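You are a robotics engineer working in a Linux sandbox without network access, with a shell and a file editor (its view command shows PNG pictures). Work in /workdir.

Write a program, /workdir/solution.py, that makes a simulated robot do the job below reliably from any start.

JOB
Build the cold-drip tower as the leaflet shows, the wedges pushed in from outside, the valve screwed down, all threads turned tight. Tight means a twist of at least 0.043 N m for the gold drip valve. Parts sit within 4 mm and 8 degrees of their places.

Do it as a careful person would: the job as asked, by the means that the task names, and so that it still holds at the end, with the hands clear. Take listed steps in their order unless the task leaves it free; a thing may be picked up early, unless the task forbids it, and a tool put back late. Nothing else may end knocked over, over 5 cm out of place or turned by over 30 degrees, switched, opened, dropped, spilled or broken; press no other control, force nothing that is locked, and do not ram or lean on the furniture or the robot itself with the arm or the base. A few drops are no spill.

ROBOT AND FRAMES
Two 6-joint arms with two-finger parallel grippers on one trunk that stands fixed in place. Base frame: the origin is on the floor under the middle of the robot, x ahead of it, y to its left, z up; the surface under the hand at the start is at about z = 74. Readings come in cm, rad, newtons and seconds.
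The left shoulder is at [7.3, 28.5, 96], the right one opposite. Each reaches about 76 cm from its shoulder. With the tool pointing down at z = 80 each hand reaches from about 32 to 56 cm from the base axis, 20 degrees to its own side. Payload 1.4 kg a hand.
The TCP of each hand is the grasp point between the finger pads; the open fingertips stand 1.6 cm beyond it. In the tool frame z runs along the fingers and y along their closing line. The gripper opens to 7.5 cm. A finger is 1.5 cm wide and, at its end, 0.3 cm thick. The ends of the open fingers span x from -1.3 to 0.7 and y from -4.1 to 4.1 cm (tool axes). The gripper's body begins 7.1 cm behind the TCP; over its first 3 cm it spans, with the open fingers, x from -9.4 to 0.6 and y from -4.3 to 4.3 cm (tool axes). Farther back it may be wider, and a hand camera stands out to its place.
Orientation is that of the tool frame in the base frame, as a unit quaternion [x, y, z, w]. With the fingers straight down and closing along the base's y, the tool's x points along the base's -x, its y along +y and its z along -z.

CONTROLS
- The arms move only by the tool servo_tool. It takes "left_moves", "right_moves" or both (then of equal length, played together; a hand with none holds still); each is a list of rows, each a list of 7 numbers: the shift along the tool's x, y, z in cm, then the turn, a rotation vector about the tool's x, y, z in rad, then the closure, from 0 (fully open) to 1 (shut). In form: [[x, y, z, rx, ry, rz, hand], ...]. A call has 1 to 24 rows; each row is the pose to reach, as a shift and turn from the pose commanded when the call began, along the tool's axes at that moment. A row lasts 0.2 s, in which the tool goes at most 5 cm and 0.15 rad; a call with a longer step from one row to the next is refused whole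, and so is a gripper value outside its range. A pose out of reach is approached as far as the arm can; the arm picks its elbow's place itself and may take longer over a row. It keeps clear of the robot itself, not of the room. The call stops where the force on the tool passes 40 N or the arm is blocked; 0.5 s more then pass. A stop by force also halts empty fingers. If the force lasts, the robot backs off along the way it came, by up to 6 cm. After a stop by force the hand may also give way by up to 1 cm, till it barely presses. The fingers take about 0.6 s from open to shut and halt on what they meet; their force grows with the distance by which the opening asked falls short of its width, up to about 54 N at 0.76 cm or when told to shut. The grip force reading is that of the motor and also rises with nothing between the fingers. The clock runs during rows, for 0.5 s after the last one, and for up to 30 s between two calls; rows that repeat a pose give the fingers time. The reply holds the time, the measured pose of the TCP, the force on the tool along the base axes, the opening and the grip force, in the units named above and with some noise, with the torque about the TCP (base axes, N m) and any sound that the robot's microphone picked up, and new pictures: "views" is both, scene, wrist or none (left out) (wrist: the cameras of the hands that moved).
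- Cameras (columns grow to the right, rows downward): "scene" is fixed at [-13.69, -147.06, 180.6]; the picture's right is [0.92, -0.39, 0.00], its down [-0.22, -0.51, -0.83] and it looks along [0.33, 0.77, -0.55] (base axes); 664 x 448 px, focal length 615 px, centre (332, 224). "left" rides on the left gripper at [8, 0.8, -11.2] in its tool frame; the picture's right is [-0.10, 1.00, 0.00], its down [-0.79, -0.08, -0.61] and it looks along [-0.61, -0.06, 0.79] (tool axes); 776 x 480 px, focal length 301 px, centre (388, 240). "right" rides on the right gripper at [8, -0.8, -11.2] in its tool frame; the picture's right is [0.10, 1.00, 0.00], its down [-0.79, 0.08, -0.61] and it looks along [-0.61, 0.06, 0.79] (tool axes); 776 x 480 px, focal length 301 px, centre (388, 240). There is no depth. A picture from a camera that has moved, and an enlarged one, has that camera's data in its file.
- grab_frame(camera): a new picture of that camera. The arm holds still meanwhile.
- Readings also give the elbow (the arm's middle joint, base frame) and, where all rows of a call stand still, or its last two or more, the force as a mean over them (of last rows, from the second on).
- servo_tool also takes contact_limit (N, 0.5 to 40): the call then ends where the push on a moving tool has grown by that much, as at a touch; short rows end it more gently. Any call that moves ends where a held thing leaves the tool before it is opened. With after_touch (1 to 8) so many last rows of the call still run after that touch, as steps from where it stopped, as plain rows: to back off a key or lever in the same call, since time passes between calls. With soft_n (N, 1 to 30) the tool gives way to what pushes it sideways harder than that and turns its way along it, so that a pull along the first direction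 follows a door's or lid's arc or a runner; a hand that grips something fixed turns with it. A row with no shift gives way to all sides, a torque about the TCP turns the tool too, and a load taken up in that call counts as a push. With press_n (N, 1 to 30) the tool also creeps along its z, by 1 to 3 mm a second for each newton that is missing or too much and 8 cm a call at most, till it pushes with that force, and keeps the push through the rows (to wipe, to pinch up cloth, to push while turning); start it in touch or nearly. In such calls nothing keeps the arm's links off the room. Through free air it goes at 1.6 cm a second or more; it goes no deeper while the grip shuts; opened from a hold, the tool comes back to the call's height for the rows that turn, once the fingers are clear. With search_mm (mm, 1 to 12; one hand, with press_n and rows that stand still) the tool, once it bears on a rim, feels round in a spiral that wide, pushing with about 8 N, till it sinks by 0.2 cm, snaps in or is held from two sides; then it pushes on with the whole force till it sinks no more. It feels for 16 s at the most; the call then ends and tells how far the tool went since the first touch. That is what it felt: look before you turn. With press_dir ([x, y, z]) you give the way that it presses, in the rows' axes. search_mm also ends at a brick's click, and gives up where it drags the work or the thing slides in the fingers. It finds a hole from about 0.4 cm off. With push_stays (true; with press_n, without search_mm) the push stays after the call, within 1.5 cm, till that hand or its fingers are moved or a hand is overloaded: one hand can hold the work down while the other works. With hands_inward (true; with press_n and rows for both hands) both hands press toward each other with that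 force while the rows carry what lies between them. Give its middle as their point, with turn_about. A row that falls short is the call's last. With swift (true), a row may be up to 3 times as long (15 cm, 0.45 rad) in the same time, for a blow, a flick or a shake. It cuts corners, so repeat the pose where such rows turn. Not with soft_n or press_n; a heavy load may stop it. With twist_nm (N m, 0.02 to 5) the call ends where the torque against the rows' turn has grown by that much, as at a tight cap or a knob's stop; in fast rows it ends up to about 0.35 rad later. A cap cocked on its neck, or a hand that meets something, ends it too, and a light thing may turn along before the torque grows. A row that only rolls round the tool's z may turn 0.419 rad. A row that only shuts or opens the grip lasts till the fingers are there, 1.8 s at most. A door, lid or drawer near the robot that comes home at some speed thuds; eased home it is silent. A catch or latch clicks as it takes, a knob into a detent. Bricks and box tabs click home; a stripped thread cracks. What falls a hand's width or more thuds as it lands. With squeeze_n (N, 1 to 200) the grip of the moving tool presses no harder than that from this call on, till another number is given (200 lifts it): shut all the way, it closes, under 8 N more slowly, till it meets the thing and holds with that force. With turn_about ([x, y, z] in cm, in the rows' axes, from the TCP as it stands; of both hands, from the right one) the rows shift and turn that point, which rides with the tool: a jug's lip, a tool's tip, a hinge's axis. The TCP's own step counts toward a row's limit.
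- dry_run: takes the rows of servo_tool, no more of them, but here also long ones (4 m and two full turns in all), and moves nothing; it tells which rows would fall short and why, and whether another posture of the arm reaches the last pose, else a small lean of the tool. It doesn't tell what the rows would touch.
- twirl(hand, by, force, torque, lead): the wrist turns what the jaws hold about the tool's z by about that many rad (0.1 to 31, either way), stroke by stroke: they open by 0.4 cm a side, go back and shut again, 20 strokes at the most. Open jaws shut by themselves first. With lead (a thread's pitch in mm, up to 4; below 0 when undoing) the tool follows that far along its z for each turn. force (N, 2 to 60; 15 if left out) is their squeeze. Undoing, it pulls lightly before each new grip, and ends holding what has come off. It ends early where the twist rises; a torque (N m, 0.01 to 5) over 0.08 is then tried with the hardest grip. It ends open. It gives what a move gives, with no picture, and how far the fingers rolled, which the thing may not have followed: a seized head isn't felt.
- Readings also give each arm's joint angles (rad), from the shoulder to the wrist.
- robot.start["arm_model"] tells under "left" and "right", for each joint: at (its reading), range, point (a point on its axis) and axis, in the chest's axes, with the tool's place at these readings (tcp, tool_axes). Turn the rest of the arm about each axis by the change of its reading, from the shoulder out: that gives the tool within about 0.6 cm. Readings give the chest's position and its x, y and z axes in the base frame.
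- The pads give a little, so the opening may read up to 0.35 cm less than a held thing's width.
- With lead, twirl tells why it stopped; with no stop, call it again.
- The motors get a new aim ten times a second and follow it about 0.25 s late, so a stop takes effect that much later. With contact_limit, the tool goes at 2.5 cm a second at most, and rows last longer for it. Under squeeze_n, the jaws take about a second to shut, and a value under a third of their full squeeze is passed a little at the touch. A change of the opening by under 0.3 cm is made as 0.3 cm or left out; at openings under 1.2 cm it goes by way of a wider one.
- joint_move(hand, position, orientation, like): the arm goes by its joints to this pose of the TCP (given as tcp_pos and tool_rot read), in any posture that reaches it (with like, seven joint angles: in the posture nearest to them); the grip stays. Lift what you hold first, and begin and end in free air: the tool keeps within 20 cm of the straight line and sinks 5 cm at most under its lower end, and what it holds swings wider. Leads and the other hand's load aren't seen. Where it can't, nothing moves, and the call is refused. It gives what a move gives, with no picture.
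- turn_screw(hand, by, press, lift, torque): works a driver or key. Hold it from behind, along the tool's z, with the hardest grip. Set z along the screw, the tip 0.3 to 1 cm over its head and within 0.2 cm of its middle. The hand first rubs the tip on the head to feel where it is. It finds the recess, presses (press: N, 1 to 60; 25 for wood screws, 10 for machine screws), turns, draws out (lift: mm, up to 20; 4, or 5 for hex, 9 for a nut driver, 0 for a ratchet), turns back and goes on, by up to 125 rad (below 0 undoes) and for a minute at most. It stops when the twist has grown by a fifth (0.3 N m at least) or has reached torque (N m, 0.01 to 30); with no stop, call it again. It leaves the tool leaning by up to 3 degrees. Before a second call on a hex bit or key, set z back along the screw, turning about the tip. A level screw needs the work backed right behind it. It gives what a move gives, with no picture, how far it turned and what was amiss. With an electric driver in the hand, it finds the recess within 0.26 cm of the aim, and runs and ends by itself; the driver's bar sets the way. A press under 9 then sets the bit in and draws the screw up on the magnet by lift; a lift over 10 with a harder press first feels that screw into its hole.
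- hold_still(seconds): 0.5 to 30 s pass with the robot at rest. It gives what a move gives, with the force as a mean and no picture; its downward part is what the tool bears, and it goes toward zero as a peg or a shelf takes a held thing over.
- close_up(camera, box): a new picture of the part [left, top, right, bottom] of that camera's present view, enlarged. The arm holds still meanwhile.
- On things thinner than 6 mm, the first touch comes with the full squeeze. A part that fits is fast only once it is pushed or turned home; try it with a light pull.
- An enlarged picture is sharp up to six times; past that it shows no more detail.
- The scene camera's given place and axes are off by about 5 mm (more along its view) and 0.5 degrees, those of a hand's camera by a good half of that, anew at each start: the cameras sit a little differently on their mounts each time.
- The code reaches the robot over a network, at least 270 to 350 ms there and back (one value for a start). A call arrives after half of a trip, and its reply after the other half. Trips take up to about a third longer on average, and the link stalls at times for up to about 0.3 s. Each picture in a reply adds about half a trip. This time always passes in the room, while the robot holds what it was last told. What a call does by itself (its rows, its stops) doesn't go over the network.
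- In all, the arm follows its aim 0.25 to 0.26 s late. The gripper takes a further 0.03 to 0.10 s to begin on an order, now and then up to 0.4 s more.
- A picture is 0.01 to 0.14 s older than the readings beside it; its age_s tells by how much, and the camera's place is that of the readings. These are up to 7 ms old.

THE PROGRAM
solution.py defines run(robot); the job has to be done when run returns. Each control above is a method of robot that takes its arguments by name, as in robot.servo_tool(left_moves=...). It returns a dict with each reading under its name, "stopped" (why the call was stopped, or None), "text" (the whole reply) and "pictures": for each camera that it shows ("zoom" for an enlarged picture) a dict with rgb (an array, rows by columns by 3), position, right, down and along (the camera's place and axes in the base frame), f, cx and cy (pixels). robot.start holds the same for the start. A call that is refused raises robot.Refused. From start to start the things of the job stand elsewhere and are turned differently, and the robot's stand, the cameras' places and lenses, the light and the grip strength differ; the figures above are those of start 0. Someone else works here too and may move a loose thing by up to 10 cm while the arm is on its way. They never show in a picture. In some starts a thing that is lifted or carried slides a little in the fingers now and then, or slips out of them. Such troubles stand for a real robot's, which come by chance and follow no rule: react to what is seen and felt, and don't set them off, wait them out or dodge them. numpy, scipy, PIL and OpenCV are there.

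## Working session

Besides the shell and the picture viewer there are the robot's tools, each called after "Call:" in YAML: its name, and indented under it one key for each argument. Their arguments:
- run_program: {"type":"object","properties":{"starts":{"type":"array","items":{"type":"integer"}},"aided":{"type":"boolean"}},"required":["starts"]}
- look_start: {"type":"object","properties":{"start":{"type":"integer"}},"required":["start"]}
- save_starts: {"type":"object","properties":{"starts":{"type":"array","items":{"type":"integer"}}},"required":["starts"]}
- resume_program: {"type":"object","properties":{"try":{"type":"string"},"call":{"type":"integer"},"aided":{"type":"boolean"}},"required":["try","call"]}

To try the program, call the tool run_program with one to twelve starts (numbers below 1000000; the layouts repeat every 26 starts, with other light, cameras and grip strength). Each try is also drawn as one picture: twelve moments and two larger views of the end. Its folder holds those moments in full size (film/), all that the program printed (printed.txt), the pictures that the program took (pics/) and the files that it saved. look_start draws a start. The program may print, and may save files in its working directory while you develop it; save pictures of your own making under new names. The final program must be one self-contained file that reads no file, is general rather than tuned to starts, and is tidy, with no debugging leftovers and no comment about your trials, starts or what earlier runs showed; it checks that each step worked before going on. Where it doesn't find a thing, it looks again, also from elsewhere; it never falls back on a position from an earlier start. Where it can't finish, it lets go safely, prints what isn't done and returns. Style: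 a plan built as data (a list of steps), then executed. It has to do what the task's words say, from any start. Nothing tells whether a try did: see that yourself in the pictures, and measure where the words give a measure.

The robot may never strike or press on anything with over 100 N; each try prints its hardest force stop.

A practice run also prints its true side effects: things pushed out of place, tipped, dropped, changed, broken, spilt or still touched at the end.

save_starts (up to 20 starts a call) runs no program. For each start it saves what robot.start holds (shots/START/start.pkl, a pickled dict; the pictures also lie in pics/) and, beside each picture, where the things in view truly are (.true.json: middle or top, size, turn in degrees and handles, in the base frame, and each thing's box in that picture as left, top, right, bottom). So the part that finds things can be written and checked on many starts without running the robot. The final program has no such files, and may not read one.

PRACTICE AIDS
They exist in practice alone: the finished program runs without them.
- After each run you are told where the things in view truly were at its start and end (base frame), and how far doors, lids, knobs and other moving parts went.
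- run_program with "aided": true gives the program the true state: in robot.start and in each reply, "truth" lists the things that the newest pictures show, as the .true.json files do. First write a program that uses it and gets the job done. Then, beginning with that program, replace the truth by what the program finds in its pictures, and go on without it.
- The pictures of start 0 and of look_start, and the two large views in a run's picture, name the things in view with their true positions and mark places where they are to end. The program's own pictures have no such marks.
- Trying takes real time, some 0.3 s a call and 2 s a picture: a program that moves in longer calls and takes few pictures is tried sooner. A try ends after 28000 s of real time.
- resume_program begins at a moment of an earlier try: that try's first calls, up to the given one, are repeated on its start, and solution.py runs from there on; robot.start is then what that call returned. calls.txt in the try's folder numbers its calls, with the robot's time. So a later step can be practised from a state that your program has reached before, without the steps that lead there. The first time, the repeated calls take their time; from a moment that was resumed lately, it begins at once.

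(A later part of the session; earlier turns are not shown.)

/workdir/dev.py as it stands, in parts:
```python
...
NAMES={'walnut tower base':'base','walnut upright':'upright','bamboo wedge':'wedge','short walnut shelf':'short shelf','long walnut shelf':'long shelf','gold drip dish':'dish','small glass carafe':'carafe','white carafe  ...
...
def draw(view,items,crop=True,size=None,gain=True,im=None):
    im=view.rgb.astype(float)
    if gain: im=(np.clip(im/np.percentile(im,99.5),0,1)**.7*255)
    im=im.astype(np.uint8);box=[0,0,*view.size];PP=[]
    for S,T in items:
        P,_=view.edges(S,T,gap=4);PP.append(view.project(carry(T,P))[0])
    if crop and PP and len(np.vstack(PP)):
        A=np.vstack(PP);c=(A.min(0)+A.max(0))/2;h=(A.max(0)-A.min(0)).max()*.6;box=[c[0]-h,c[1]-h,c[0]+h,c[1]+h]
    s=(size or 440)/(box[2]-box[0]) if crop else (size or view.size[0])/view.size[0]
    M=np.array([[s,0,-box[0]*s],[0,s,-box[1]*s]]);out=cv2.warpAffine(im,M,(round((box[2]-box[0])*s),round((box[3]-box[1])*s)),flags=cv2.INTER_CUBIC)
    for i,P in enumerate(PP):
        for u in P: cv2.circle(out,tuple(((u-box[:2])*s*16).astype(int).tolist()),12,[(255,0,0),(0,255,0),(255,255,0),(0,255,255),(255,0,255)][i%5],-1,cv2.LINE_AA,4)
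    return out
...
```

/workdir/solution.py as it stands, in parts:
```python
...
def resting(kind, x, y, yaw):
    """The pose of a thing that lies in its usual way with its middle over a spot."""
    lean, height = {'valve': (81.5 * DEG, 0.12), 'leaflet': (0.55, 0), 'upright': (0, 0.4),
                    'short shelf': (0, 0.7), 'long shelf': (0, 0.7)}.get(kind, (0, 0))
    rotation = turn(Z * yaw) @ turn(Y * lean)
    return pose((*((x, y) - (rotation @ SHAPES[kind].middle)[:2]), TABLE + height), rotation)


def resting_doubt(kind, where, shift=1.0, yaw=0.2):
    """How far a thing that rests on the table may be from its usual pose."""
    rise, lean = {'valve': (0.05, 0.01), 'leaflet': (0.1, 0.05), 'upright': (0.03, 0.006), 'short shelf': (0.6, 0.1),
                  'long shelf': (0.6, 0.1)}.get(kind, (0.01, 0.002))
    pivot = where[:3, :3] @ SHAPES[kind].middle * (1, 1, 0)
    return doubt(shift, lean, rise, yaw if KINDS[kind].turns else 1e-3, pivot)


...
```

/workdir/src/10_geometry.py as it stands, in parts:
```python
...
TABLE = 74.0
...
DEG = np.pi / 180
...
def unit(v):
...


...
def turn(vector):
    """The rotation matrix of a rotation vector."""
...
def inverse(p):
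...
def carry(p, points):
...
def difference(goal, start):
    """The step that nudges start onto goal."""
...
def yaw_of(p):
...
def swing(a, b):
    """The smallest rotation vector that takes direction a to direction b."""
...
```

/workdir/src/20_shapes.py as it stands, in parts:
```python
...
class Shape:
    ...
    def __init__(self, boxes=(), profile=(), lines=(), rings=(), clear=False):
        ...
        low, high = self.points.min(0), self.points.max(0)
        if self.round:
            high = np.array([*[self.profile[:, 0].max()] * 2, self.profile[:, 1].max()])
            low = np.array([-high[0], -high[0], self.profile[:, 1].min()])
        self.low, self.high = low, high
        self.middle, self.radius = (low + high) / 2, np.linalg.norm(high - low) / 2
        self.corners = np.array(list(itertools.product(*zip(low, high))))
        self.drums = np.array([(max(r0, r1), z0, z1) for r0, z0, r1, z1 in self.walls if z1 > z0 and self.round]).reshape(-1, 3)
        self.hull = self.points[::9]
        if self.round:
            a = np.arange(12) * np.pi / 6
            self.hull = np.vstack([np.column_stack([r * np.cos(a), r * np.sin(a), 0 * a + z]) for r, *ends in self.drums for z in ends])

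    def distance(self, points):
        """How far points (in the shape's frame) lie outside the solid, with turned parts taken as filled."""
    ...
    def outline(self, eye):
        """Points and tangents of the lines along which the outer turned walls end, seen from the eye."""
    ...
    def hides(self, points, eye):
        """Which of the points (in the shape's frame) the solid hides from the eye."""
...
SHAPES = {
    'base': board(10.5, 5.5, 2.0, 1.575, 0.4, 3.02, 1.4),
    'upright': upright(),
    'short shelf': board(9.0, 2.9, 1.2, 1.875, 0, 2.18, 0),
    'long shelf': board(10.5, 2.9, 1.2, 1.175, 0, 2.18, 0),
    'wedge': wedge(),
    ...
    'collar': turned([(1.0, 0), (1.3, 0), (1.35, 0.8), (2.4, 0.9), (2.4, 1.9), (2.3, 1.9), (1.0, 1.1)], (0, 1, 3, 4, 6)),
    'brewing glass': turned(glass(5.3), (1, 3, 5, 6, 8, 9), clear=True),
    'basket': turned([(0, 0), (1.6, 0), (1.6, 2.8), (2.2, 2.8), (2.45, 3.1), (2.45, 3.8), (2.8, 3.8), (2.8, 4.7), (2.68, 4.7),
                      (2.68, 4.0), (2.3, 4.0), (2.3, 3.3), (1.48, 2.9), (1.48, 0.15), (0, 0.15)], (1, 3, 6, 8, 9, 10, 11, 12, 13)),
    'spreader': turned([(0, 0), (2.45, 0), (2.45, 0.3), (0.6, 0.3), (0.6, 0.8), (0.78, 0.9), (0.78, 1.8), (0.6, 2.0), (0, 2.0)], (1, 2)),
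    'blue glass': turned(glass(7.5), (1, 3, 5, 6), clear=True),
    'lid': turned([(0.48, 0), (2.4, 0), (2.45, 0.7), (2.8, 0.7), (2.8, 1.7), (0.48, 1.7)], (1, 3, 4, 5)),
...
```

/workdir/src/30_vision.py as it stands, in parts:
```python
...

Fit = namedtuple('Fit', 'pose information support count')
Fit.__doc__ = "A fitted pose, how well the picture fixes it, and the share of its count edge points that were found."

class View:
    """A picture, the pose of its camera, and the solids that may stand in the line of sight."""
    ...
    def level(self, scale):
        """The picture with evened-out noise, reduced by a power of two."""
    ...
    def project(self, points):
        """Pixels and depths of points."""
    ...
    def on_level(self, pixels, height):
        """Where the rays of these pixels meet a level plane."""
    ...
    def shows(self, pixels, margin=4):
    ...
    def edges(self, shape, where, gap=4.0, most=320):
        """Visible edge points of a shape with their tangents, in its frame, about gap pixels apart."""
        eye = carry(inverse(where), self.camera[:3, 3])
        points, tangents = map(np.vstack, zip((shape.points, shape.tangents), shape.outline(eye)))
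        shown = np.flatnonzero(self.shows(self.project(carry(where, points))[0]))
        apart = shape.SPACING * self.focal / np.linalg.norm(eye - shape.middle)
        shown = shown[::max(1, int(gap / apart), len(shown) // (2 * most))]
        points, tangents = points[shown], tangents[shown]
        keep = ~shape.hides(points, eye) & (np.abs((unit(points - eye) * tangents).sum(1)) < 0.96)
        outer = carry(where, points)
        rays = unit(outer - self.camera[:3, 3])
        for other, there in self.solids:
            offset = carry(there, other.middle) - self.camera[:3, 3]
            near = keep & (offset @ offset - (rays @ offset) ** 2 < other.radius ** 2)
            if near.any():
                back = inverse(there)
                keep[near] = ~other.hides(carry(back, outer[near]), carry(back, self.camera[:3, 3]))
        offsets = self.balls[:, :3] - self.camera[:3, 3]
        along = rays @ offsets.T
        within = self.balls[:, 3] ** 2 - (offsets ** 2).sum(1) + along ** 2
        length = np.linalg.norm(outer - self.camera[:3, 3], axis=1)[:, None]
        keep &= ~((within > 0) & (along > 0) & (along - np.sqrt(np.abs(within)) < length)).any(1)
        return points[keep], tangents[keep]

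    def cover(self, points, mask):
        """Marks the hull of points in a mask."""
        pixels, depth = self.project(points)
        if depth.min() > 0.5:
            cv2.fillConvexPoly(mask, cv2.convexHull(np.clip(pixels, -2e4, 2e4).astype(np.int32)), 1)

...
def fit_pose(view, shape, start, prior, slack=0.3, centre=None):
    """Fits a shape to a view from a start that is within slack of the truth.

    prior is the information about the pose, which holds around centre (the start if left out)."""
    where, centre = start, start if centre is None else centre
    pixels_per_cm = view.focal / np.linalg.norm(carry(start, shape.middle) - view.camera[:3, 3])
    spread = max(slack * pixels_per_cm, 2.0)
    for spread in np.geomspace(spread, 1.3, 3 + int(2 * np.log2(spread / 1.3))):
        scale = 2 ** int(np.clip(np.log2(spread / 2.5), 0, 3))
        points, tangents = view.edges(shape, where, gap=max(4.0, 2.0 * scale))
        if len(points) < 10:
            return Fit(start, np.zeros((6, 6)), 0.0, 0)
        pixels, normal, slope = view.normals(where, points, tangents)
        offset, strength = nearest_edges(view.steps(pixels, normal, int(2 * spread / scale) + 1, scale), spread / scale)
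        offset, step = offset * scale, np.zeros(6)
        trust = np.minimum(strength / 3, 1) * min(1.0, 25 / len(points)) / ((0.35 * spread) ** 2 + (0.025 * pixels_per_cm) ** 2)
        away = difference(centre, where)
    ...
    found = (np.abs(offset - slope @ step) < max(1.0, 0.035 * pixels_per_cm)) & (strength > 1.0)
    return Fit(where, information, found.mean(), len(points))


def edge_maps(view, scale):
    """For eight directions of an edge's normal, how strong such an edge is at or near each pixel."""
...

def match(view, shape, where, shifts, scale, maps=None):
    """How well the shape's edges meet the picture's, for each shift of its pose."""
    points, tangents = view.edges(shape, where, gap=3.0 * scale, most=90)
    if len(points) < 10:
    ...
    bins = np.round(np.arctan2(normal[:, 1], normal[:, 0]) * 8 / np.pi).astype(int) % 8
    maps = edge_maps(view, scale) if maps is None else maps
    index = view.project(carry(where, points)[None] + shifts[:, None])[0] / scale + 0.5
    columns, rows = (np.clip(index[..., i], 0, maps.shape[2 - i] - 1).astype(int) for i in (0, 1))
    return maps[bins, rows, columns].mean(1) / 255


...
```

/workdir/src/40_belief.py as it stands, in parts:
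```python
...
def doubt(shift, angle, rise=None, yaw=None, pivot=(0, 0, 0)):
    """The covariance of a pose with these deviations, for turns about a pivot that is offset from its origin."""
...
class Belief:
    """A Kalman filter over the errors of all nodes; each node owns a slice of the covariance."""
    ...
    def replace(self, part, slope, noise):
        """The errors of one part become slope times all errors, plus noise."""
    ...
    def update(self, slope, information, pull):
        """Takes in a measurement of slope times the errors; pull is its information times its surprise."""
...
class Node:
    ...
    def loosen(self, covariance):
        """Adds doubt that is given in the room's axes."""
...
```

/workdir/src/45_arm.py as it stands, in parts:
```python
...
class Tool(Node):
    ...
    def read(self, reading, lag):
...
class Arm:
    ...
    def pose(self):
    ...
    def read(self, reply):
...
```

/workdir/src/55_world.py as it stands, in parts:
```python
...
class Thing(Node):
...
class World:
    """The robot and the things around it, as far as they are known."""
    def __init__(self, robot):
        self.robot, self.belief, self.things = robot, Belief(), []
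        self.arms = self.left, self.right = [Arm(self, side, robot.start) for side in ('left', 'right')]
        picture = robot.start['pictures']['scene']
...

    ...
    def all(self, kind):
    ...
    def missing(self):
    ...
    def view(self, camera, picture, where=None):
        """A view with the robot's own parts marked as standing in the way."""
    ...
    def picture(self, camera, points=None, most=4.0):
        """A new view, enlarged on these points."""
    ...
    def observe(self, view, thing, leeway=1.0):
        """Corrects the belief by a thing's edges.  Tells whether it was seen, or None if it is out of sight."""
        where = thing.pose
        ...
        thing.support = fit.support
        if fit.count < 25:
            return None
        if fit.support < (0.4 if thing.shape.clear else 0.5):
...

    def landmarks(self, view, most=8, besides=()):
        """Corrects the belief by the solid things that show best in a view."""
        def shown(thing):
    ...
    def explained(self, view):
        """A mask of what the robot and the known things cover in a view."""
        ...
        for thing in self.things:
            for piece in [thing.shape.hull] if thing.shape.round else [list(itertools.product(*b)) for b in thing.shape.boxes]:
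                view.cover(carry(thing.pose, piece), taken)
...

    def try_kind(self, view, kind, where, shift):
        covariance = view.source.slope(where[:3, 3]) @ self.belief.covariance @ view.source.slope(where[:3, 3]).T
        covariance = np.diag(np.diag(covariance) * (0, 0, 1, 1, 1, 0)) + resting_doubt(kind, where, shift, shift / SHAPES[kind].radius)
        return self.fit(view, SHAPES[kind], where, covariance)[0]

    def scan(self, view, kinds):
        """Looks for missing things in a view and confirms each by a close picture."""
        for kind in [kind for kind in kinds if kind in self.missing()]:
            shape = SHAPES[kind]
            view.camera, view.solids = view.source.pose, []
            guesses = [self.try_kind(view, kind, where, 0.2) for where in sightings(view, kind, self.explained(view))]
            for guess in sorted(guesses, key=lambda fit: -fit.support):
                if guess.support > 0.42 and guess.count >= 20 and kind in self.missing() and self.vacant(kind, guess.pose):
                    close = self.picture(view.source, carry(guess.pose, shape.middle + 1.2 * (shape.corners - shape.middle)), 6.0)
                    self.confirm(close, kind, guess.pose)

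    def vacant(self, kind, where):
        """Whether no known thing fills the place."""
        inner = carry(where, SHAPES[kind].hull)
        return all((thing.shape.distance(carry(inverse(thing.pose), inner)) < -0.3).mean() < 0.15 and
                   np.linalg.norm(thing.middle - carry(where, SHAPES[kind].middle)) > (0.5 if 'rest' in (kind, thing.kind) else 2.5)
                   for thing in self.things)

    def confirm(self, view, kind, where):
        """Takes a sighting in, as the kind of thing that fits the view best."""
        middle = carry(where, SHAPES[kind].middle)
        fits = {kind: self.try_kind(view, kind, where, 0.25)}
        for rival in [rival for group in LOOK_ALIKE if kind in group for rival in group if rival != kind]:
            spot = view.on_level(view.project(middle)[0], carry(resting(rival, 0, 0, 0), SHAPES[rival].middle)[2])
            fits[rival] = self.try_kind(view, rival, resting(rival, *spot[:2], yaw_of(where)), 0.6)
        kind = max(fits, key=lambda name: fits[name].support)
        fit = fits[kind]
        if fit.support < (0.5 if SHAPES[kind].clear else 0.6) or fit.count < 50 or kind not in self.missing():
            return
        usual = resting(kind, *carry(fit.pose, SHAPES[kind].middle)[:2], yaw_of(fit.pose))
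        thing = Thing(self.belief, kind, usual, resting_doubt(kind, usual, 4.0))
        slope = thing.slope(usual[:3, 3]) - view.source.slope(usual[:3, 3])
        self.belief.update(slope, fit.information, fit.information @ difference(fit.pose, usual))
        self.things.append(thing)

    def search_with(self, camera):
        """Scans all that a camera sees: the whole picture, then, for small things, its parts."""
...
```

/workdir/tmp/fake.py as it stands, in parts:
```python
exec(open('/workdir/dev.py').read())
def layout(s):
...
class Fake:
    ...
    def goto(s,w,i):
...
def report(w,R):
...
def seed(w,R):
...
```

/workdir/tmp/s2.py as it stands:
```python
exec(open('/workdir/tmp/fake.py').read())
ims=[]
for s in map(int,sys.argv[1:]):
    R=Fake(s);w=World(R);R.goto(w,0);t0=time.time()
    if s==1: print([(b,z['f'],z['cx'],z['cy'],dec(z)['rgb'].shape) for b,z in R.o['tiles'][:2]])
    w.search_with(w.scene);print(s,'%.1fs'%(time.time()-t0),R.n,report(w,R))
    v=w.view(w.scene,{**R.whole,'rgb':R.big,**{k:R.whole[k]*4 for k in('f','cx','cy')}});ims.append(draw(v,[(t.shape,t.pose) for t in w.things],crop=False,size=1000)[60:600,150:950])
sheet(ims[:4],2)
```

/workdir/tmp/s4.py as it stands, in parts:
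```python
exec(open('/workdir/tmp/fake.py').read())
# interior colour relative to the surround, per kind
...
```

```bash
cd /workdir && cat > src/35_finding.py <<'EOF'


# ---------------------------------------------------------------- finding things on the table

Kind = namedtuple('Kind', 'count stuff turns')
Kind.__doc__ = "How many there are, what they look made of, and how often they look the same in a full turn."
KINDS = {
    'leaflet': Kind(1, 'paper', 1), 'base': Kind(1, 'wood', 2), 'long shelf': Kind(1, 'wood', 2),
    'short shelf': Kind(1, 'wood', 2), 'rack': Kind(1, 'warm', 2), 'upright': Kind(2, 'wood', 2),
    'stand': Kind(1, 'warm', 4), 'blue glass': Kind(1, 'blue', 0), 'dish': Kind(1, 'gold', 0), 'lid': Kind(1, 'wood', 0),
    'rest': Kind(1, 'warm', 2), 'valve': Kind(1, 'warm', 1), 'wedge': Kind(2, 'warm', 1), 'collar': Kind(1, 'white', 0),
    'spreader': Kind(1, 'white', 0), 'basket': Kind(1, 'steel', 0), 'brewing glass': Kind(1, 'glass', 0),
    'carafe': Kind(1, 'glass', 0),
}
LOOK_ALIKE = (('long shelf', 'short shelf'), ('lid', 'dish', 'basket', 'collar', 'spreader', 'brewing glass', 'carafe'))
TABLE_LOW, TABLE_HIGH = np.array([15, -80]), np.array([88, 66])
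RACK_PITCH = 9.0


def resting(kind, x, y, yaw):
    """The pose of a thing that lies in its usual way with its middle over a spot."""
    lean, height = {'valve': (81.5 * DEG, 0.12), 'leaflet': (0.55, 0), 'upright': (0, 0.4),
                    'short shelf': (0, 0.7), 'long shelf': (0, 0.7)}.get(kind, (0, 0))
    rotation = turn(Z * yaw) @ turn(Y * lean)
    return pose((*((x, y) - (rotation @ SHAPES[kind].middle)[:2]), TABLE + height), rotation)


def resting_doubt(kind, where, shift=1.0, yaw=0.2):
    """How far a thing that rests on the table may be from its usual pose."""
    rise, lean = {'valve': (0.05, 0.01), 'leaflet': (0.1, 0.05), 'upright': (0.03, 0.006), 'short shelf': (0.6, 0.1),
                  'long shelf': (0.6, 0.1)}.get(kind, (0.01, 0.002))
    pivot = where[:3, :3] @ SHAPES[kind].middle * (1, 1, 0)
    return doubt(shift, lean, rise, yaw if KINDS[kind].turns else 1e-3, pivot)


def ramp(values, low, high):
    return np.clip((values - low) / (high - low), 0, 1)


def stuffs(view):
    """For each kind of stuff, how much each pixel of the halved picture looks like it, judged against the table."""
    if 'stuffs' not in view.levels:
        red, green, blue = cv2.split(2 * np.log(view.level(2)))
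        light, warmth = (red + green + blue) / 3, red - blue
        bare = (np.abs(warmth) < 0.22) & (view.mask[::2, ::2] == 0)
        bare &= light > np.percentile(np.append(light[bare], 0), 70) - 0.5
        for width in (0.1, 0.06, 0.04):
            sums = cv2.resize(np.dstack([light, warmth, 0 * light + 1]) * (bare[..., None] + np.float32(1e-4)), None, fx=0.125,
                              fy=0.125, interpolation=cv2.INTER_AREA)
            sums = cv2.resize(cv2.GaussianBlur(sums, (0, 0), width * sums.shape[1]), light.shape[::-1])
            lighter, warmer = light - sums[..., 0] / sums[..., 2], warmth - sums[..., 1] / sums[..., 2]
            bare &= (np.abs(lighter) < 2.5 * width) & (np.abs(warmer) < 0.04 + width / 2)
        warm, cold = ramp(warmer, 0.05, 0.2), ramp(-warmer, 0.06, 0.2)
        plain = 1 - np.maximum(ramp(warmer, 0.12, 0.25), cold)
        view.levels['stuffs'] = {
            'table': plain * (1 - warm) * ramp(lighter, -0.45, -0.25) * ramp(lighter, 0.25, 0.12), 'warm': warm, 'blue': cold,
            'wood': np.maximum(warm, ramp(-lighter, 0.15, 0.4) * ramp(warmer, -0.03, 0.05)) * ramp(lighter, 0.05, -0.1),
            'gold': np.maximum(ramp(warmer, 0.3, 0.7), ramp(lighter, 0.1, 0.25)), 'white': plain * ramp(lighter, 0.03, 0.12),
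            'steel': plain * ramp(np.abs(lighter), 0.08, 0.25), 'paper': 1 - cold,
            'glass': plain * ramp(-lighter, 0.02, 0.08) * ramp(lighter, -0.7, -0.4)}
    return view.levels['stuffs']


def patches(view, shape, where, most=70):
    """Points, level with a thing's middle, that show inside its outline and in a ring around it."""
    middle = carry(where, shape.middle)
    lens = {'rgb': np.zeros((64, 64, 3)), 'cx': 32.5, 'cy': 32.5}
    ray = middle - view.camera[:3, 3]
    lens['f'] = 30 * np.linalg.norm(ray) / (shape.radius + 1.3)
    sketch = View(lens, pose(view.camera[:3, 3], turn(swing(Z, unit(ray)))))
    for piece in shape.pieces:
        sketch.cover(carry(where, piece), sketch.mask)
    away = cv2.distanceTransform(1 - sketch.mask, cv2.DIST_L2, 3) * (shape.radius + 1.3) / 30
    found = [np.argwhere(part)[:, ::-1] for part in (away == 0, (away > 0.25) & (away < 1.3))]
    return [sketch.on_level(pixels[np.linspace(0, len(pixels) - 1, most).astype(int)], middle[2]) for pixels in found]


def likeness(view, kind, where, shifts, taken):
    """For each shift of a thing's pose, how much its inside looks like its stuff, and its surroundings like the table."""
    result = []
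    for points, stuff in zip(patches(view, SHAPES[kind], where), (KINDS[kind].stuff, 'table')):
        pixels = view.project(points + shifts[:, None])[0]
        columns, rows = np.clip(pixels, 0, view.size - 1).astype(int).transpose(2, 0, 1)
        known = ((pixels >= 0) & (pixels < view.size)).all(2) & (taken[rows, columns] == 0)
        result.append(np.where(known, stuffs(view)[stuff][rows // 2, columns // 2], 0.5 if stuff == 'table' else 0.35).mean(1))
    return result


def sightings(view, kind, taken, most=3):
    """The likeliest poses of a thing in a view, by its outline and colour; taken marks what is explained already."""
    shape, (_, stuff, turns) = SHAPES[kind], KINDS[kind]
    lying = resting(kind, 0, 0, 0)
    width, length = np.sort(np.abs(lying[:2, :3]) @ (shape.high - shape.low))
    step = {'rest': 0.5, 'valve': 0.3, 'leaflet': 1.0}.get(kind, np.clip(width / 8, 0.3, 1.0))
    yaws = np.linspace(0, 2 * np.pi / turns, int(2 * length / step / turns), endpoint=False) if turns else [0.0]
    grid = np.mgrid[TABLE_LOW[0]:TABLE_HIGH[0]:step, TABLE_LOW[1]:TABLE_HIGH[1]:step].reshape(2, -1).T
    spots = np.column_stack([grid, np.full(len(grid), carry(lying, shape.middle)[2])])
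    pixels, depth = view.project(spots)
    keep = view.shows(pixels, 0) & (depth > 8) & (depth < view.focal * width / 5)
    if not keep.any():
        return []
    window = (max(int(width * view.focal / np.median(depth[keep]) / 2), 1),) * 2
    free, (columns, rows) = np.float32(taken[::2, ::2] == 0), pixels[keep].astype(int).T // 2
    filled = cv2.blur(stuffs(view)[stuff] * free, window)[rows, columns]
    around = cv2.blur(np.maximum(stuffs(view)['table'], 0.4 - free), np.multiply(window, 3))[rows, columns]
    spots = spots[keep][(filled > (0.12 if kind == 'rest' else 0.3)) & (around > 0.3)]
    cells, found = np.floor(unit(spots - view.camera[:3, 3])[:, :2] * 3.5), [np.zeros((0, 4))]
    for cell in np.unique(cells, axis=0):
        there = spots[(cells == cell).all(1)]
        middle = there.mean(0)
        scores = np.array([np.prod(likeness(view, kind, resting(kind, *middle[:2], yaw), there - middle, taken), 0) for yaw in yaws])
        found.append(np.column_stack([scores.max(0), there[:, :2], np.take(yaws, scores.argmax(0))]))
    found, result = np.vstack(found), []
    while len(found) and len(result) < most and found[:, 0].max() > 0.3:
        best = found[found[:, 0].argmax()]
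        result.append((resting(kind, *best[1:]), best[0]))
        found = found[np.linalg.norm(found[:, 1:3] - best[1:3], axis=1) > max(width, length / 3) * 0.8]
    return result
EOF
python3 - <<'EOF'
s=open('/workdir/src/20_shapes.py').read()
s=s.replace("""        self.hull = self.points[::9]
        if self.round:
            a = np.arange(12) * np.pi / 6
            self.hull = np.vstack([np.column_stack([r * np.cos(a), r * np.sin(a), 0 * a + z]) for r, *ends in self.drums for z in ends])
""","""        self.hull, self.pieces = self.points[::9], [np.array(list(itertools.product(*part))) for part in self.boxes]
        if self.round:
            a = np.arange(12) * np.pi / 6
            self.pieces = [np.vstack([np.column_stack([r * np.cos(a), r * np.sin(a), 0 * a + z]) for r, z in wall.reshape(2, 2)])
                           for wall in self.walls if wall[3] > wall[1]]
            self.hull = np.vstack(self.pieces)
""")
open('/workdir/src/20_shapes.py','w').write(s)
s=open('/workdir/src/55_world.py').read()
s=s.replace("""            for piece in [thing.shape.hull] if thing.shape.round else [list(itertools.product(*b)) for b in thing.shape.boxes]:""","""            for piece in thing.shape.pieces:""")
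open('/workdir/src/55_world.py','w').write(s)
EOF
cat > tmp/s5.py <<'EOF'
exec(open('/workdir/tmp/fake.py').read())
# proposal test: for each kind, the earlier ones known
T={}
for s in map(int,sys.argv[1:]):
    R=Fake(s);w=World(R);R.goto(w,0);seed(w,R)
    w.scene.loosen(doubt(1.5,.01));v=w.picture(w.scene);w.observe(v,w.all('base')[0]);w.landmarks(v)
    for i in (0,1,3,5,7):
        if i:
            R.goto(w,i);cam=[a for a in w.arms if a.side==R.o['cam']][0].camera
        else: cam=w.scene
        v=w.picture(cam);w.landmarks(v);allth=w.things;o=[]
        for kind in KINDS:
            mine=[t for t in allth if t.kind==kind]
            if kind in('leaflet','upright'): continue
            w.things=[t for t in allth if list(KINDS).index(t.kind)<list(KINDS).index(kind)]
            v.camera=cam.pose;v.solids=[];t0=time.time();S=sightings(v,kind,w.explained(v));T[kind]=T.get(kind,0)+time.time()-t0
            vis=sum(v.shows(v.project(t.corners)[0]).mean()>.8 for t in mine)
            o.append(kind[:7]+'(%d)'%vis+''.join(' %d%s'%(g*100,'*' if min([9]+[np.linalg.norm(carry(P,SHAPES[kind].middle)-t.middle) for t in mine])<2 else '') for P,g in S))
        w.things=allth;print(s,i,' | '.join(o))
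print({k:round(v,1) for k,v in T.items()})
EOF
python3 tmp/s5.py 1 8
```

```text
1 0 base(1) 73* 57 56 | long sh(1) 68* 57 46 | short s(1) 60* 46 44 | rack(1) 73* 47 47 | stand(0) 88 84 54 | blue gl(1) 63* | dish(1) 55 49 41 | lid(1) 86* 58 52 | rest(0) 68 38 37 | valve(1) 83* 63 60 | wedge(2) 83* 82* 79 | collar(1) 93 78 72 | spreade(1) 96* 77 69 | basket(1) 70 65 62 | brewing(1) 100 97 95 | carafe(1) 100 98 97
1 1 base(0) 81* 56 49 | long sh(0) 61 52 52 | short s(0) 58 53 52 | rack(1) 87* 49 44 | stand(0) 74 55 48 | blue gl(1) 87* 41 40 | dish(1) 79* 34 | lid(1) 81* 67 66 | rest(0) 41 31 31 | valve(1) 90* 80 65 | wedge(2) 93* 87* 84 | collar(0) 66 65 65 | spreade(1) 71 68 65 | basket(1) 75* 58 58 | brewing(1) 84 83 81 | carafe(0) 81 77 76
1 3 base(0) 56 43 40 | long sh(0) 53 51 49 | short s(0) 53 52 52 | rack(1) 75* 58 45 | stand(0) 46 41 39 | blue gl(1) 89* 45 38 | dish(0) 32 30 | lid(0) 52 48 42 | rest(0) 37 34 | valve(0) 49 49 47 | wedge(0) 51 48 47 | collar(0) 70 69 69 | spreade(0) 72 69 68 | basket(0) 61 59 58 | brewing(0) 81 79 78 | carafe(0) 83 80 75
1 5 base(0) 53 51 50 | long sh(0) 61 61* 52 | short s(1) 68* 53 48 | rack(0) 55 46 38 | stand(0) 50 44 40 | blue gl(1) 66* 39 36 | dish(0) 36 31 | lid(1) 90* 54 53 | rest(0) 69 42 36 | valve(0) 66 65 64 | wedge(0) 75 73 64 | collar(0) 75 74 69 | spreade(1) 81 78 78* | basket(1) 71* 63 58 | brewing(1) 88 82 82 | carafe(0) 82 77 75
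1 7 base(0) 49 46 43 | long sh(0) 57 53 50 | short s(0) 58 48 47 | rack(0) 70 45 43* | stand(0) 86 55 48 | blue gl(1) 68* 48 36 | dish(0) 48 44 43 | lid(1) 74* 63 54 | rest(0) 41 38 36 | valve(0) 60 59 57 | wedge(0) 59 57 57 | collar(0) 85 82 72 | spreade(1) 86 83* 79 | basket(1) 67 66 65* | brewing(1) 89 89 85 | carafe(0) 86 85 83
8 0 base(1) 88* 61 58 | long sh(1) 68* 61 46 | short s(1) 61* 43 43 | rack(1) 76* 55 46 | stand(0) 84 62 54 | blue gl(1) 69* | dish(1) 59* 56 42 | lid(1) 90* 58 58 | rest(0) 40 38 34 | valve(1) 86* 59 57 | wedge(2) 89* 88* 72 | collar(1) 93 78 74* | spreade(1) 91* 78 69 | basket(1) 44* 44 44 | brewing(1) 97 72* 53 | carafe(1) 96* 57 56
8 1 base(1) 88* 59 56 | long sh(0) 69* 60 53 | short s(0) 60 58 57 | rack(1) 77* 66 56 | stand(0) 81 61 54 | blue gl(1) 41* | dish(1) 85* 37 | lid(0) 82* 66 65 | rest(0) 45 38 36 | valve(1) 85* 65 59 | wedge(2) 88* 75* 73 | collar(1) 82 76 66 | spreade(1) 84 74* 72 | basket(0) 50 47 47 | brewing(1) 78 73* 59 | carafe(1) 56* 55 54
8 3 base(1) 89* 57 51 | long sh(0) 54* 51 50 | short s(0) 56 53 47 | rack(1) 80* 55 46 | stand(0) 46 43 42 | blue gl(0) | dish(0) | lid(1) 87* 65 53 | rest(0) 44 38 33 | valve(0) 53 53 50 | wedge(0) 69 58 58 | collar(0) 77 68 65 | spreade(0) 79 69 67 | basket(1) 73* 50 50 | brewing(0) 77 75 72 | carafe(0) 83 74 72
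8 5 base(0) 83* 59 57 | long sh(1) 70* 61 55 | short s(1) 56* 55 48 | rack(0) 56 38 37 | stand(0) 82 61 60 | blue gl(0) | dish(0) 70* 42 39 | lid(1) 75 62 51 | rest(0) 40 36 35 | valve(1) 76* 65 59 | wedge(1) 90* 72 71 | collar(1) 80 74 69 | spreade(0) 82 74 68 | basket(1) 72* 55 52 | brewing(0) 78 69 66 | carafe(0) 80 72 71
8 7 base(1) 87* 54 50 | long sh(0) 50 46 44 | short s(0) 51 47 46 | rack(0) 56* 56 50 | stand(0) 69 48 46 | blue gl(0) 57* | dish(0) 46 37 30 | lid(1) 73 73* 46 | rest(0) 41 40 36 | valve(0) 62 61 60 | wedge(0) 71 68 63 | collar(0) 67 64 63 | spreade(0) 67 66 53 | basket(1) 68 60* 54 | brewing(0) 78 66 65 | carafe(0) 79 68 63
{'base': 6.3, 'long shelf': 9.7, 'short shelf': 7.5, 'rack': 2.0, 'stand': 0.7, 'blue glass': 0.1, 'dish': 0.1, 'lid': 0.3, 'rest': 22.6, 'valve': 32.2, 'wedge': 10.8, 'collar': 0.3, 'spreader': 0.2, 'basket': 0.5, 'brewing glass': 0.5, 'carafe': 0.5}
```

```bash
cd /workdir && python3 - <<'EOF'
s=open('/workdir/src/35_finding.py').read()
a=s.index("def sightings")
s=s[:a]+'''def sightings(view, kind, taken, most=3):
    """The likeliest poses of a thing in a view, by its outline and colour; taken marks what is explained already."""
    shape, (_, stuff, turns) = SHAPES[kind], KINDS[kind]
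    lying = resting(kind, 0, 0, 0)
    width, length = np.sort(np.abs(lying[:2, :3]) @ (shape.high - shape.low))
    step = {'rest': 0.6, 'valve': 0.4}.get(kind, np.clip(width / 7, 0.35, 1.0) if turns else 0.4)
    yaws = np.linspace(0, 2 * np.pi / turns, int(1.3 * length / step / turns), endpoint=False) if turns else [0.0]
    yaws = np.arange(-3, 4) * 0.05 if kind == 'leaflet' else yaws
    grid = np.mgrid[TABLE_LOW[0]:TABLE_HIGH[0]:step, TABLE_LOW[1]:TABLE_HIGH[1]:step].reshape(2, -1).T
    spots = np.column_stack([grid, np.full(len(grid), carry(lying, shape.middle)[2])])
    pixels, depth = view.project(spots)
    keep = view.shows(pixels, 0) & (depth > 8) & (depth < view.focal * width / 5)
    if not keep.any():
        return []
    pixel = np.median(depth[keep]) / view.focal
    window = (max(int(width / pixel / 2), 1),) * 2
    free, (columns, rows) = np.float32(taken[::2, ::2] == 0), pixels[keep].astype(int).T // 2
    filled = cv2.blur(stuffs(view)[stuff] * free, window)[rows, columns]
    around = cv2.blur(np.maximum(stuffs(view)['table'], 0.4 - free), np.multiply(window, 3))[rows, columns]
    spots = spots[keep][(filled > (0.12 if kind == 'rest' else 0.3)) & (around > (0.45 if width < 3 else 0.3))]
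    cells, found = np.floor(unit(spots - view.camera[:3, 3])[:, :2] * 3.5), [np.zeros((0, 4))]
    for cell in np.unique(cells, axis=0):
        there = spots[(cells == cell).all(1)]
        starts, shifts = [resting(kind, *there.mean(0)[:2], yaw) for yaw in yaws], there - there.mean(0)
        scores = np.array([np.prod(likeness(view, kind, start, shifts, taken), 0) for start in starts])
        if len(yaws) < 8 and turns < 2:
            scale = 2 ** int(np.clip(np.log2(0.9 * step / pixel), 0, 3))
            scores = np.sqrt(scores) * [1.4 * match(view, shape, start, shifts, scale) for start in starts]
        found.append(np.column_stack([scores.max(0), there[:, :2], np.take(yaws, scores.argmax(0))]))
    found, result = np.vstack(found), []
    while len(found) and len(result) < most and found[:, 0].max() > 0.25:
        best = found[found[:, 0].argmax()]
        result.append(resting(kind, *best[1:]))
        found = found[np.linalg.norm(found[:, 1:3] - best[1:3], axis=1) > max(width, length / 3) * 0.8]
    return result
'''
s=s.replace("'paper': 1 - cold,","'paper': 0 * cold + 1,")
open('/workdir/src/35_finding.py','w').write(s)
s=open('/workdir/src/30_vision.py').read()
s=s.replace("def match(view, shape, where, shifts, scale, maps=None):","def match(view, shape, where, shifts, scale):").replace("    maps = edge_maps(view, scale) if maps is None else maps\n","    maps = edge_maps(view, scale)\n")
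s=s.replace("""    return maps[bins, rows, columns].mean(1) / 255""","""    inside = (index > 0).all(2) & (index < maps.shape[:0:-1]).all(2)
    return np.where(inside, maps[bins, rows, columns], 50).mean(1) / 255""")
s=s.replace("Fit = namedtuple('Fit', 'pose information support count')","Fit = namedtuple('Fit', 'pose information support length')")
s=s.replace("and the share of its count edge points that were found.","the share of the edges in view that were found, and their length.")
s=s.replace("""        return points[keep], tangents[keep]

    def cover""","""        return points[keep], tangents[keep], keep.sum() * stride * shape.SPACING

    def cover""")
s=s.replace("""        shown = shown[::max(1, int(gap / apart), len(shown) // (2 * most))]
        points, tangents = points[shown], tangents[shown]""","""        stride = max(1, int(gap / apart), len(shown) // (2 * most))
        points, tangents = points[shown[::stride]], tangents[shown[::stride]]""")
s=s.replace('''"""Visible edge points of a shape with their tangents, in its frame, about gap pixels apart."""''','''"""Visible edge points of a shape, in its frame and about gap pixels apart, their tangents, and the edges' length."""''')
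s=s.replace("points, tangents = view.edges(shape, where, gap=max(4.0, 2.0 * scale))","points, tangents, length = view.edges(shape, where, gap=max(4.0, 2.0 * scale))")
s=s.replace("points, tangents = view.edges(shape, where, gap=3.0 * scale, most=90)","points, tangents, _ = view.edges(shape, where, gap=3.0 * scale, most=90)")
s=s.replace("return Fit(where, information, found.mean(), len(points))","return Fit(where, information, found.mean(), length * (len(points) >= 20))")
open('/workdir/src/30_vision.py','w').write(s)
s=open('/workdir/dev.py').read()
s=s.replace("P,_=view.edges(S,T,gap=4)","P=view.edges(S,T,gap=4)[0]")
open('/workdir/dev.py','w').write(s)
s=open('/workdir/src/55_world.py').read()
s=s.replace("        if fit.count < 25:\n","        if fit.length < 1.2 * thing.shape.radius:\n")
a=s.index("    def try_kind");b=s.index("    def search_with")
s=s[:a]+'''    def try_kind(self, view, kind, where, shift):
        """Fits a kind of thing near a resting pose; tells the fit and how much speaks for it, 0 if it is not there."""
        shape, slope = SHAPES[kind], view.source.slope(where[:3, 3])
        covariance = np.diag(np.diag(slope @ self.belief.covariance @ slope.T) * (0, 0, 1, 1, 1, 0))
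        fit = self.fit(view, shape, where, covariance + resting_doubt(kind, where, shift, shift / shape.radius))[0]
        inside, around = likeness(view, kind, fit.pose, np.zeros((1, 3)), self.explained(view))
        view.solids = []
        in_sight = fit.length / view.whole_length(shape, fit.pose)
        self.why = (fit.support, inside[0], around[0], in_sight)
        plausible = inside[0] > 0.42 and (around[0] > 0.45 or kind in ('upright', 'leaflet')) and in_sight > 0.45
        return fit, max(fit.support - LEAST_SUPPORT.get(kind, 0.55), 0) * fit.length * plausible * self.vacant(kind, fit.pose)

    def guesses(self, view, kind):
        if kind == 'upright':
            return [resting(kind, *carry(rack.pose, side * RACK_PITCH / 2 * X)[:2], yaw_of(rack.pose))
                    for rack in self.all('rack') for side in (-1, 1)]
        return sightings(view, kind, self.explained(view))

    def scan(self, view, kinds):
        """Looks for missing things in a view and confirms each by a close picture."""
        for kind in [kind for kind in kinds if kind in self.missing()]:
            shape = SHAPES[kind]
            view.camera, view.solids = view.source.pose, []
            for guess in self.guesses(view, kind):
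                if kind in self.missing() and self.vacant(kind, guess):
                    fit = self.try_kind(view, kind, guess, 0.5)[0]
                    if fit.support > LEAST_SUPPORT.get(kind, 0.55) - 0.15 and fit.length > 2 * shape.radius:
                        around = carry(fit.pose, shape.corners + 1.5 * np.sign(shape.corners - shape.middle))
                        self.confirm(self.picture(view.source, around, 6.0), kind, fit.pose)

    def vacant(self, kind, where):
        """Whether no known thing fills the place."""
        inner = carry(where, SHAPES[kind].hull)
        return all((thing.shape.distance(carry(inverse(thing.pose), inner)) < -0.3).mean() < 0.15 and
                   np.linalg.norm(thing.middle - carry(where, SHAPES[kind].middle)) > (0.5 if 'rest' in (kind, thing.kind) else 2.5)
                   for thing in self.things)

    def confirm(self, view, kind, where):
        """Takes a sighting in, as the kind of thing that fits the view best."""
        pixel = view.project(carry(where, SHAPES[kind].middle))[0]
        fits = {}
        for rival in next((group for group in LOOK_ALIKE if kind in group), [kind]):
            spot = view.on_level(pixel, carry(resting(rival, 0, 0, 0), SHAPES[rival].middle)[2])
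            fits[rival] = self.try_kind(view, rival, resting(rival, *spot[:2], yaw_of(where)), 0.3 if rival == kind else 0.6)
            self.log.append((kind, rival, carry(fits[rival][0].pose, SHAPES[rival].middle), fits[rival][1], *self.why))
        kind = max(fits, key=lambda name: fits[name][1])
        fit, merit = fits[kind]
        if merit > 0 and kind in self.missing():
            usual = resting(kind, *carry(fit.pose, SHAPES[kind].middle)[:2], yaw_of(fit.pose))
            thing = Thing(self.belief, kind, usual, resting_doubt(kind, usual, 4.0))
            slope = thing.slope(usual[:3, 3]) - view.source.slope(usual[:3, 3])
            self.belief.update(slope, fit.information, fit.information @ difference(fit.pose, usual))
            self.things.append(thing)

'''+s[b:]
s=s.replace("        self.robot, self.belief, self.things = robot, Belief(), []\n","        self.robot, self.belief, self.things, self.log = robot, Belief(), [], []\n")
open('/workdir/src/55_world.py','w').write(s)
s=open('/workdir/src/30_vision.py').read()
s=s.replace("""    def cover(self""","""    def whole_length(self, shape, where):
        \"\"\"The length of the edges that would show with nothing in the way.\"\"\"
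        eye = carry(inverse(where), self.camera[:3, 3])
        points = np.vstack([shape.points, shape.outline(eye)[0]])[::7]
        return (~shape.hides(points, eye)).sum() * 7 * shape.SPACING

    def cover(self""")
open('/workdir/src/30_vision.py','w').write(s)
s=open('/workdir/src/35_finding.py').read()
s=s.replace("RACK_PITCH = 9.0\n","RACK_PITCH = 9.0\nLEAST_SUPPORT = {'base': 0.65, 'long shelf': 0.68, 'short shelf': 0.68, 'rack': 0.6, 'blue glass': 0.42, 'brewing glass': 0.42, 'carafe': 0.42,\n                 'basket': 0.5}\n")
open('/workdir/src/35_finding.py','w').write(s)
EOF
python3 tmp/s2.py 1 2 8 11 & python3 tmp/s2.py 3 6 9 12 14 19 > tmp/o2.txt; wait; cat tmp/o2.txt
```

```text
[([0, 0, 166, 112], 2223.9, 1328.0, 896.0, (448, 664, 3)), ([166, 0, 332, 112], 2223.9, 664.0, 896.0, (448, 664, 3))]
1 11.1s 27 leaflet, long sh 2.5, short s 2.3, rack, upright 2.5, upright 2.5, stand, blue gl 2.5, dish 2.5, lid 2.6, rest, valve 2.7, collar WRONG(53,-43), basket 2.6, brewing 2.6, wedge 2.4, wedge 2.4  MISSING ['base', 'spreader', 'carafe']
2 14.1s 38 leaflet, long sh 0.6, short s 0.8, rack, upright 0.6, upright 0.7, stand, blue gl 0.4, dish 0.2, rest, wedge 0.3, spreade WRONG(30,-43), basket 0.2, carafe 0.1, wedge 0.2, lid 0.2  MISSING ['base', 'valve', 'collar', 'brewing glass']
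8 14.9s 41 leaflet, long sh 1.7, short s 1.5, rack, upright 1.8, upright 1.9, stand, blue gl 1.3, collar WRONG(49,-40), lid 1.5, rest, valve 1.4, basket 1.5, carafe 1.3, wedge 1.4, wedge 1.4  MISSING ['base', 'dish', 'spreader', 'brewing glass']
11 17.9s 38 leaflet, long sh 1.2, short s 0.9, rack, upright 1.1, upright 1.1, stand, blue gl 1.3, dish 1.0, rest, wedge 1.2, wedge 0.8, collar 1.0, spreade 1.1, basket 1.0, carafe 1.2  MISSING ['base', 'lid', 'valve', 'brewing glass']
3 9.9s 27 leaflet, base 1.3, long sh 1.3, rack, upright 1.7, upright 1.6, stand, blue gl 1.3, dish 1.0, lid 1.2, valve 1.4, wedge 1.5, collar 1.2, spreade 1.3, carafe 0.8, brewing 1.0, wedge WRONG(29,67)  MISSING ['short shelf', 'rest', 'basket']
6 9.7s 35 leaflet, base 1.3, long sh 1.4, short s 1.4, rack, upright 1.3, upright 1.3, stand, blue gl 1.5, dish 1.4, lid 1.5, rest, valve 1.5, wedge 1.4, collar 1.4, spreade 1.3, basket 1.4, carafe 1.3, wedge 1.3  MISSING ['brewing glass']
9 10.2s 35 leaflet, base 0.4, long sh 0.8, rack, upright 0.5, upright 0.5, stand, blue gl 0.4, dish 0.3, lid 0.4, valve 0.1, wedge 0.2, collar 0.3, spreade 0.3, basket 0.5, carafe 0.4, brewing 0.5  MISSING ['short shelf', 'rest', 'wedge']
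12 16.2s 40 leaflet, long sh 0.9, rack, upright 0.3, upright 0.3, stand, blue gl 0.9, collar 0.8, spreade 0.6, basket 0.6, wedge 0.2, wedge 0.6, carafe 0.4  MISSING ['base', 'short shelf', 'dish', 'lid', 'rest', 'valve', 'brewing glass']
14 13.9s 38 leaflet, long sh 0.9, short s 1.0, rack, upright 0.8, upright 0.8, stand, blue gl 0.8, spreade 0.4, collar 1.0, lid 0.7, rest, valve 0.7, basket 0.9, carafe 0.8, brewing 0.9, wedge 0.6, wedge 0.4  MISSING ['base', 'dish']
19 15.1s 35 leaflet, long sh 1.0, rest, valve 1.6  MISSING ['base', 'short shelf', 'rack', 'upright', 'stand', 'blue glass', 'dish', 'lid', 'wedge', 'collar', 'spreader', 'basket', 'brewing glass', 'carafe']
```

```bash
cd /workdir && cat > tmp/s6.py <<'EOF'
exec(open('/workdir/tmp/fake.py').read())
from multiprocessing import Pool
def job(a):
    s,views=a
    R=Fake(s);w=World(R);t0=time.time();rep=[]
    for i in views:
        R.goto(w,i);cam=w.scene if i==0 else [a for a in w.arms if a.side==R.o['cam']][0].camera
        if i and not w.missing(): break
        w.search_with(cam);rep.append(len(w.missing()))
    L=[]
    for kind,rival,m,merit,*why in w.log:
        d=[(np.linalg.norm(m-c),k) for k,c,_ in R.truth];dd,k=min(d)
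        L.append((s,rival,k if dd<3.2 else '-',merit,*why))
    bad=[x for x in report(w,R).split('  MISSING')[0].split(', ') if 'WRONG' in x]
    return '%d %.0fs n%d %s %s missing %s'%(s,time.time()-t0,R.n,rep,bad,w.missing()),L
views=eval(sys.argv[1]);S=list(map(int,sys.argv[2:])) or [1,2,3,6,8,9,11,12,14,19]
with Pool(2) as p: res=p.map(job,[(s,views) for s in S],1)
for r,_ in res: print(r)
L=[x for _,l in res for x in l];f=lambda x:'%d:%s %d/%d/%d/%d m%.1f'%(x[0],x[2][:5],*(np.array(x[4:])*100),x[3])
for kind in KINDS:
    T=[x for x in L if x[1]==kind and (x[2]==kind or kind not in NAMES.values())];F=[x for x in L if x[1]==kind and x not in T and x[3]>0]
    print(kind,'| ok',len([x for x in T if x[3]>0]),np.round(np.percentile([x[3:] for x in T if x[3]>0] or [[0]*5],10,axis=0),2),'| lost',*[f(x) for x in T if x[3]==0][:5],'| false',*[f(x) for x in sorted(F,key=lambda x:-x[3])[:4]])
EOF
python3 tmp/s6.py [0]
```

```text
1 10s n27 [3] ['collar WRONG(53,-43)'] missing ['base', 'spreader', 'carafe']
2 13s n38 [4] ['spreade WRONG(30,-43)'] missing ['base', 'valve', 'collar', 'brewing glass']
3 8s n27 [3] ['wedge WRONG(29,67)'] missing ['short shelf', 'rest', 'basket']
6 9s n35 [1] [] missing ['brewing glass']
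8 13s n41 [4] ['collar WRONG(49,-40)'] missing ['base', 'dish', 'spreader', 'brewing glass']
9 8s n35 [3] [] missing ['short shelf', 'rest', 'wedge']
11 14s n38 [4] [] missing ['base', 'lid', 'valve', 'brewing glass']
12 13s n40 [7] [] missing ['base', 'short shelf', 'dish', 'lid', 'rest', 'valve', 'brewing glass']
14 11s n38 [2] [] missing ['base', 'dish']
19 14s n35 [14] [] missing ['base', 'short shelf', 'rack', 'upright', 'stand', 'blue glass', 'dish', 'lid', 'wedge', 'collar', 'spreader', 'basket', 'brewing glass', 'carafe']
leaflet | ok 10 [46.42  0.94  0.98  0.56  0.83] | lost | false
base | ok 3 [4.12 0.68 0.57 0.8  0.73] | lost 1:base 81/40/96/97 m0.0 2:base 60/96/98/97 m0.0 8:base 60/92/99/99 m0.0 11:base 60/79/89/101 m0.0 12:base 59/92/97/101 m0.0 | false
long shelf | ok 10 [23.74  0.89  0.69  0.69  0.99] | lost | false 2:short 68/55/93/98 m1.1
short shelf | ok 6 [6.9  0.74 0.55 0.63 0.91] | lost 19:short 61/84/86/100 m0.0 19:short 51/85/84/100 m0.0 | false 6:long  73/80/81/100 m6.3 9:long  73/42/46/98 m5.8 11:long  71/68/55/100 m4.9 1:long  70/83/81/99 m3.6
rack | ok 9 [2.2  0.63 0.92 0.66 1.  ] | lost 19:- 58/92/88/100 m0.0 19:short 47/62/82/96 m0.0 | false
upright | ok 18 [7.24 0.64 0.51 0.65 0.92] | lost | false
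stand | ok 9 [3.8  0.6  0.9  0.93 0.99] | lost 11:- 25/70/100/67 m0.0 19:- 20/75/65/99 m0.0 19:- 42/89/54/99 m0.0 19:- 31/95/52/100 m0.0 | false
blue glass | ok 9 [11.74  0.59  0.68  0.95  0.96] | lost | false
dish | ok 6 [5.49 0.67 0.7  0.89 0.81] | lost 8:dish 79/4/98/94 m0.0 8:dish 79/3/98/94 m0.0 8:dish 79/2/98/95 m0.0 8:dish 79/1/98/95 m0.0 12:dish 63/26/100/99 m0.0 | false
lid | ok 7 [0.9  0.58 0.91 0.98 0.98] | lost 2:lid 54/92/100/100 m0.0 6:lid 71/34/99/91 m0.0 11:lid 44/93/99/100 m0.0 11:lid 42/93/99/100 m0.0 11:lid 45/93/99/100 m0.0 | false
rest | ok 7 [7.11 0.66 0.6  0.64 0.49] | lost 9:- 32/40/61/64 m0.0 11:- 24/59/58/99 m0.0 14:- 26/64/68/97 m0.0 14:- 20/75/46/97 m0.0 19:- 31/82/50/99 m0.0 | false
valve | ok 7 [0.34 0.56 0.74 0.8  0.82] | lost 2:valve 51/65/85/87 m0.0 11:valve 54/74/94/100 m0.0 11:valve 54/72/94/100 m0.0 12:valve 52/83/99/101 m0.0 12:valve 52/83/99/101 m0.0 | false
wedge | ok 16 [2.47 0.68 0.84 0.99 0.74] | lost 19:wedge 48/86/85/97 m0.0 19:wedge 36/70/94/96 m0.0 19:wedge 35/38/47/98 m0.0 19:wedge 49/82/85/97 m0.0 19:wedge 49/82/86/97 m0.0 | false 3:- 60/96/75/95 m1.3
collar | ok 14 [7.26 0.78 0.7  0.98 0.93] | lost | false 8:sprea 65/75/100/98 m3.4 9:sprea 63/77/100/99 m2.9 1:sprea 63/88/100/100 m2.8 6:sprea 59/81/100/93 m1.5
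spreader | ok 11 [0.94 0.59 0.71 1.   0.92] | lost | false 2:colla 100/80/96/93 m10.2 8:colla 78/84/95/95 m5.3 8:colla 78/82/95/95 m5.3 8:colla 78/82/95/95 m5.3
basket | ok 8 [9.34 0.63 0.52 0.81 0.97] | lost | false
brewing glass | ok 4 [14.71  0.58  0.43  1.    0.99] | lost 2:brewi 61/30/100/88 m0.0 2:brewi 61/30/100/88 m0.0 6:brewi 58/31/100/99 m0.0 6:brewi 57/31/100/99 m0.0 8:brewi 61/30/100/88 m0.0 | false
carafe | ok 8 [5.11 0.49 0.44 0.97 0.87] | lost | false
```

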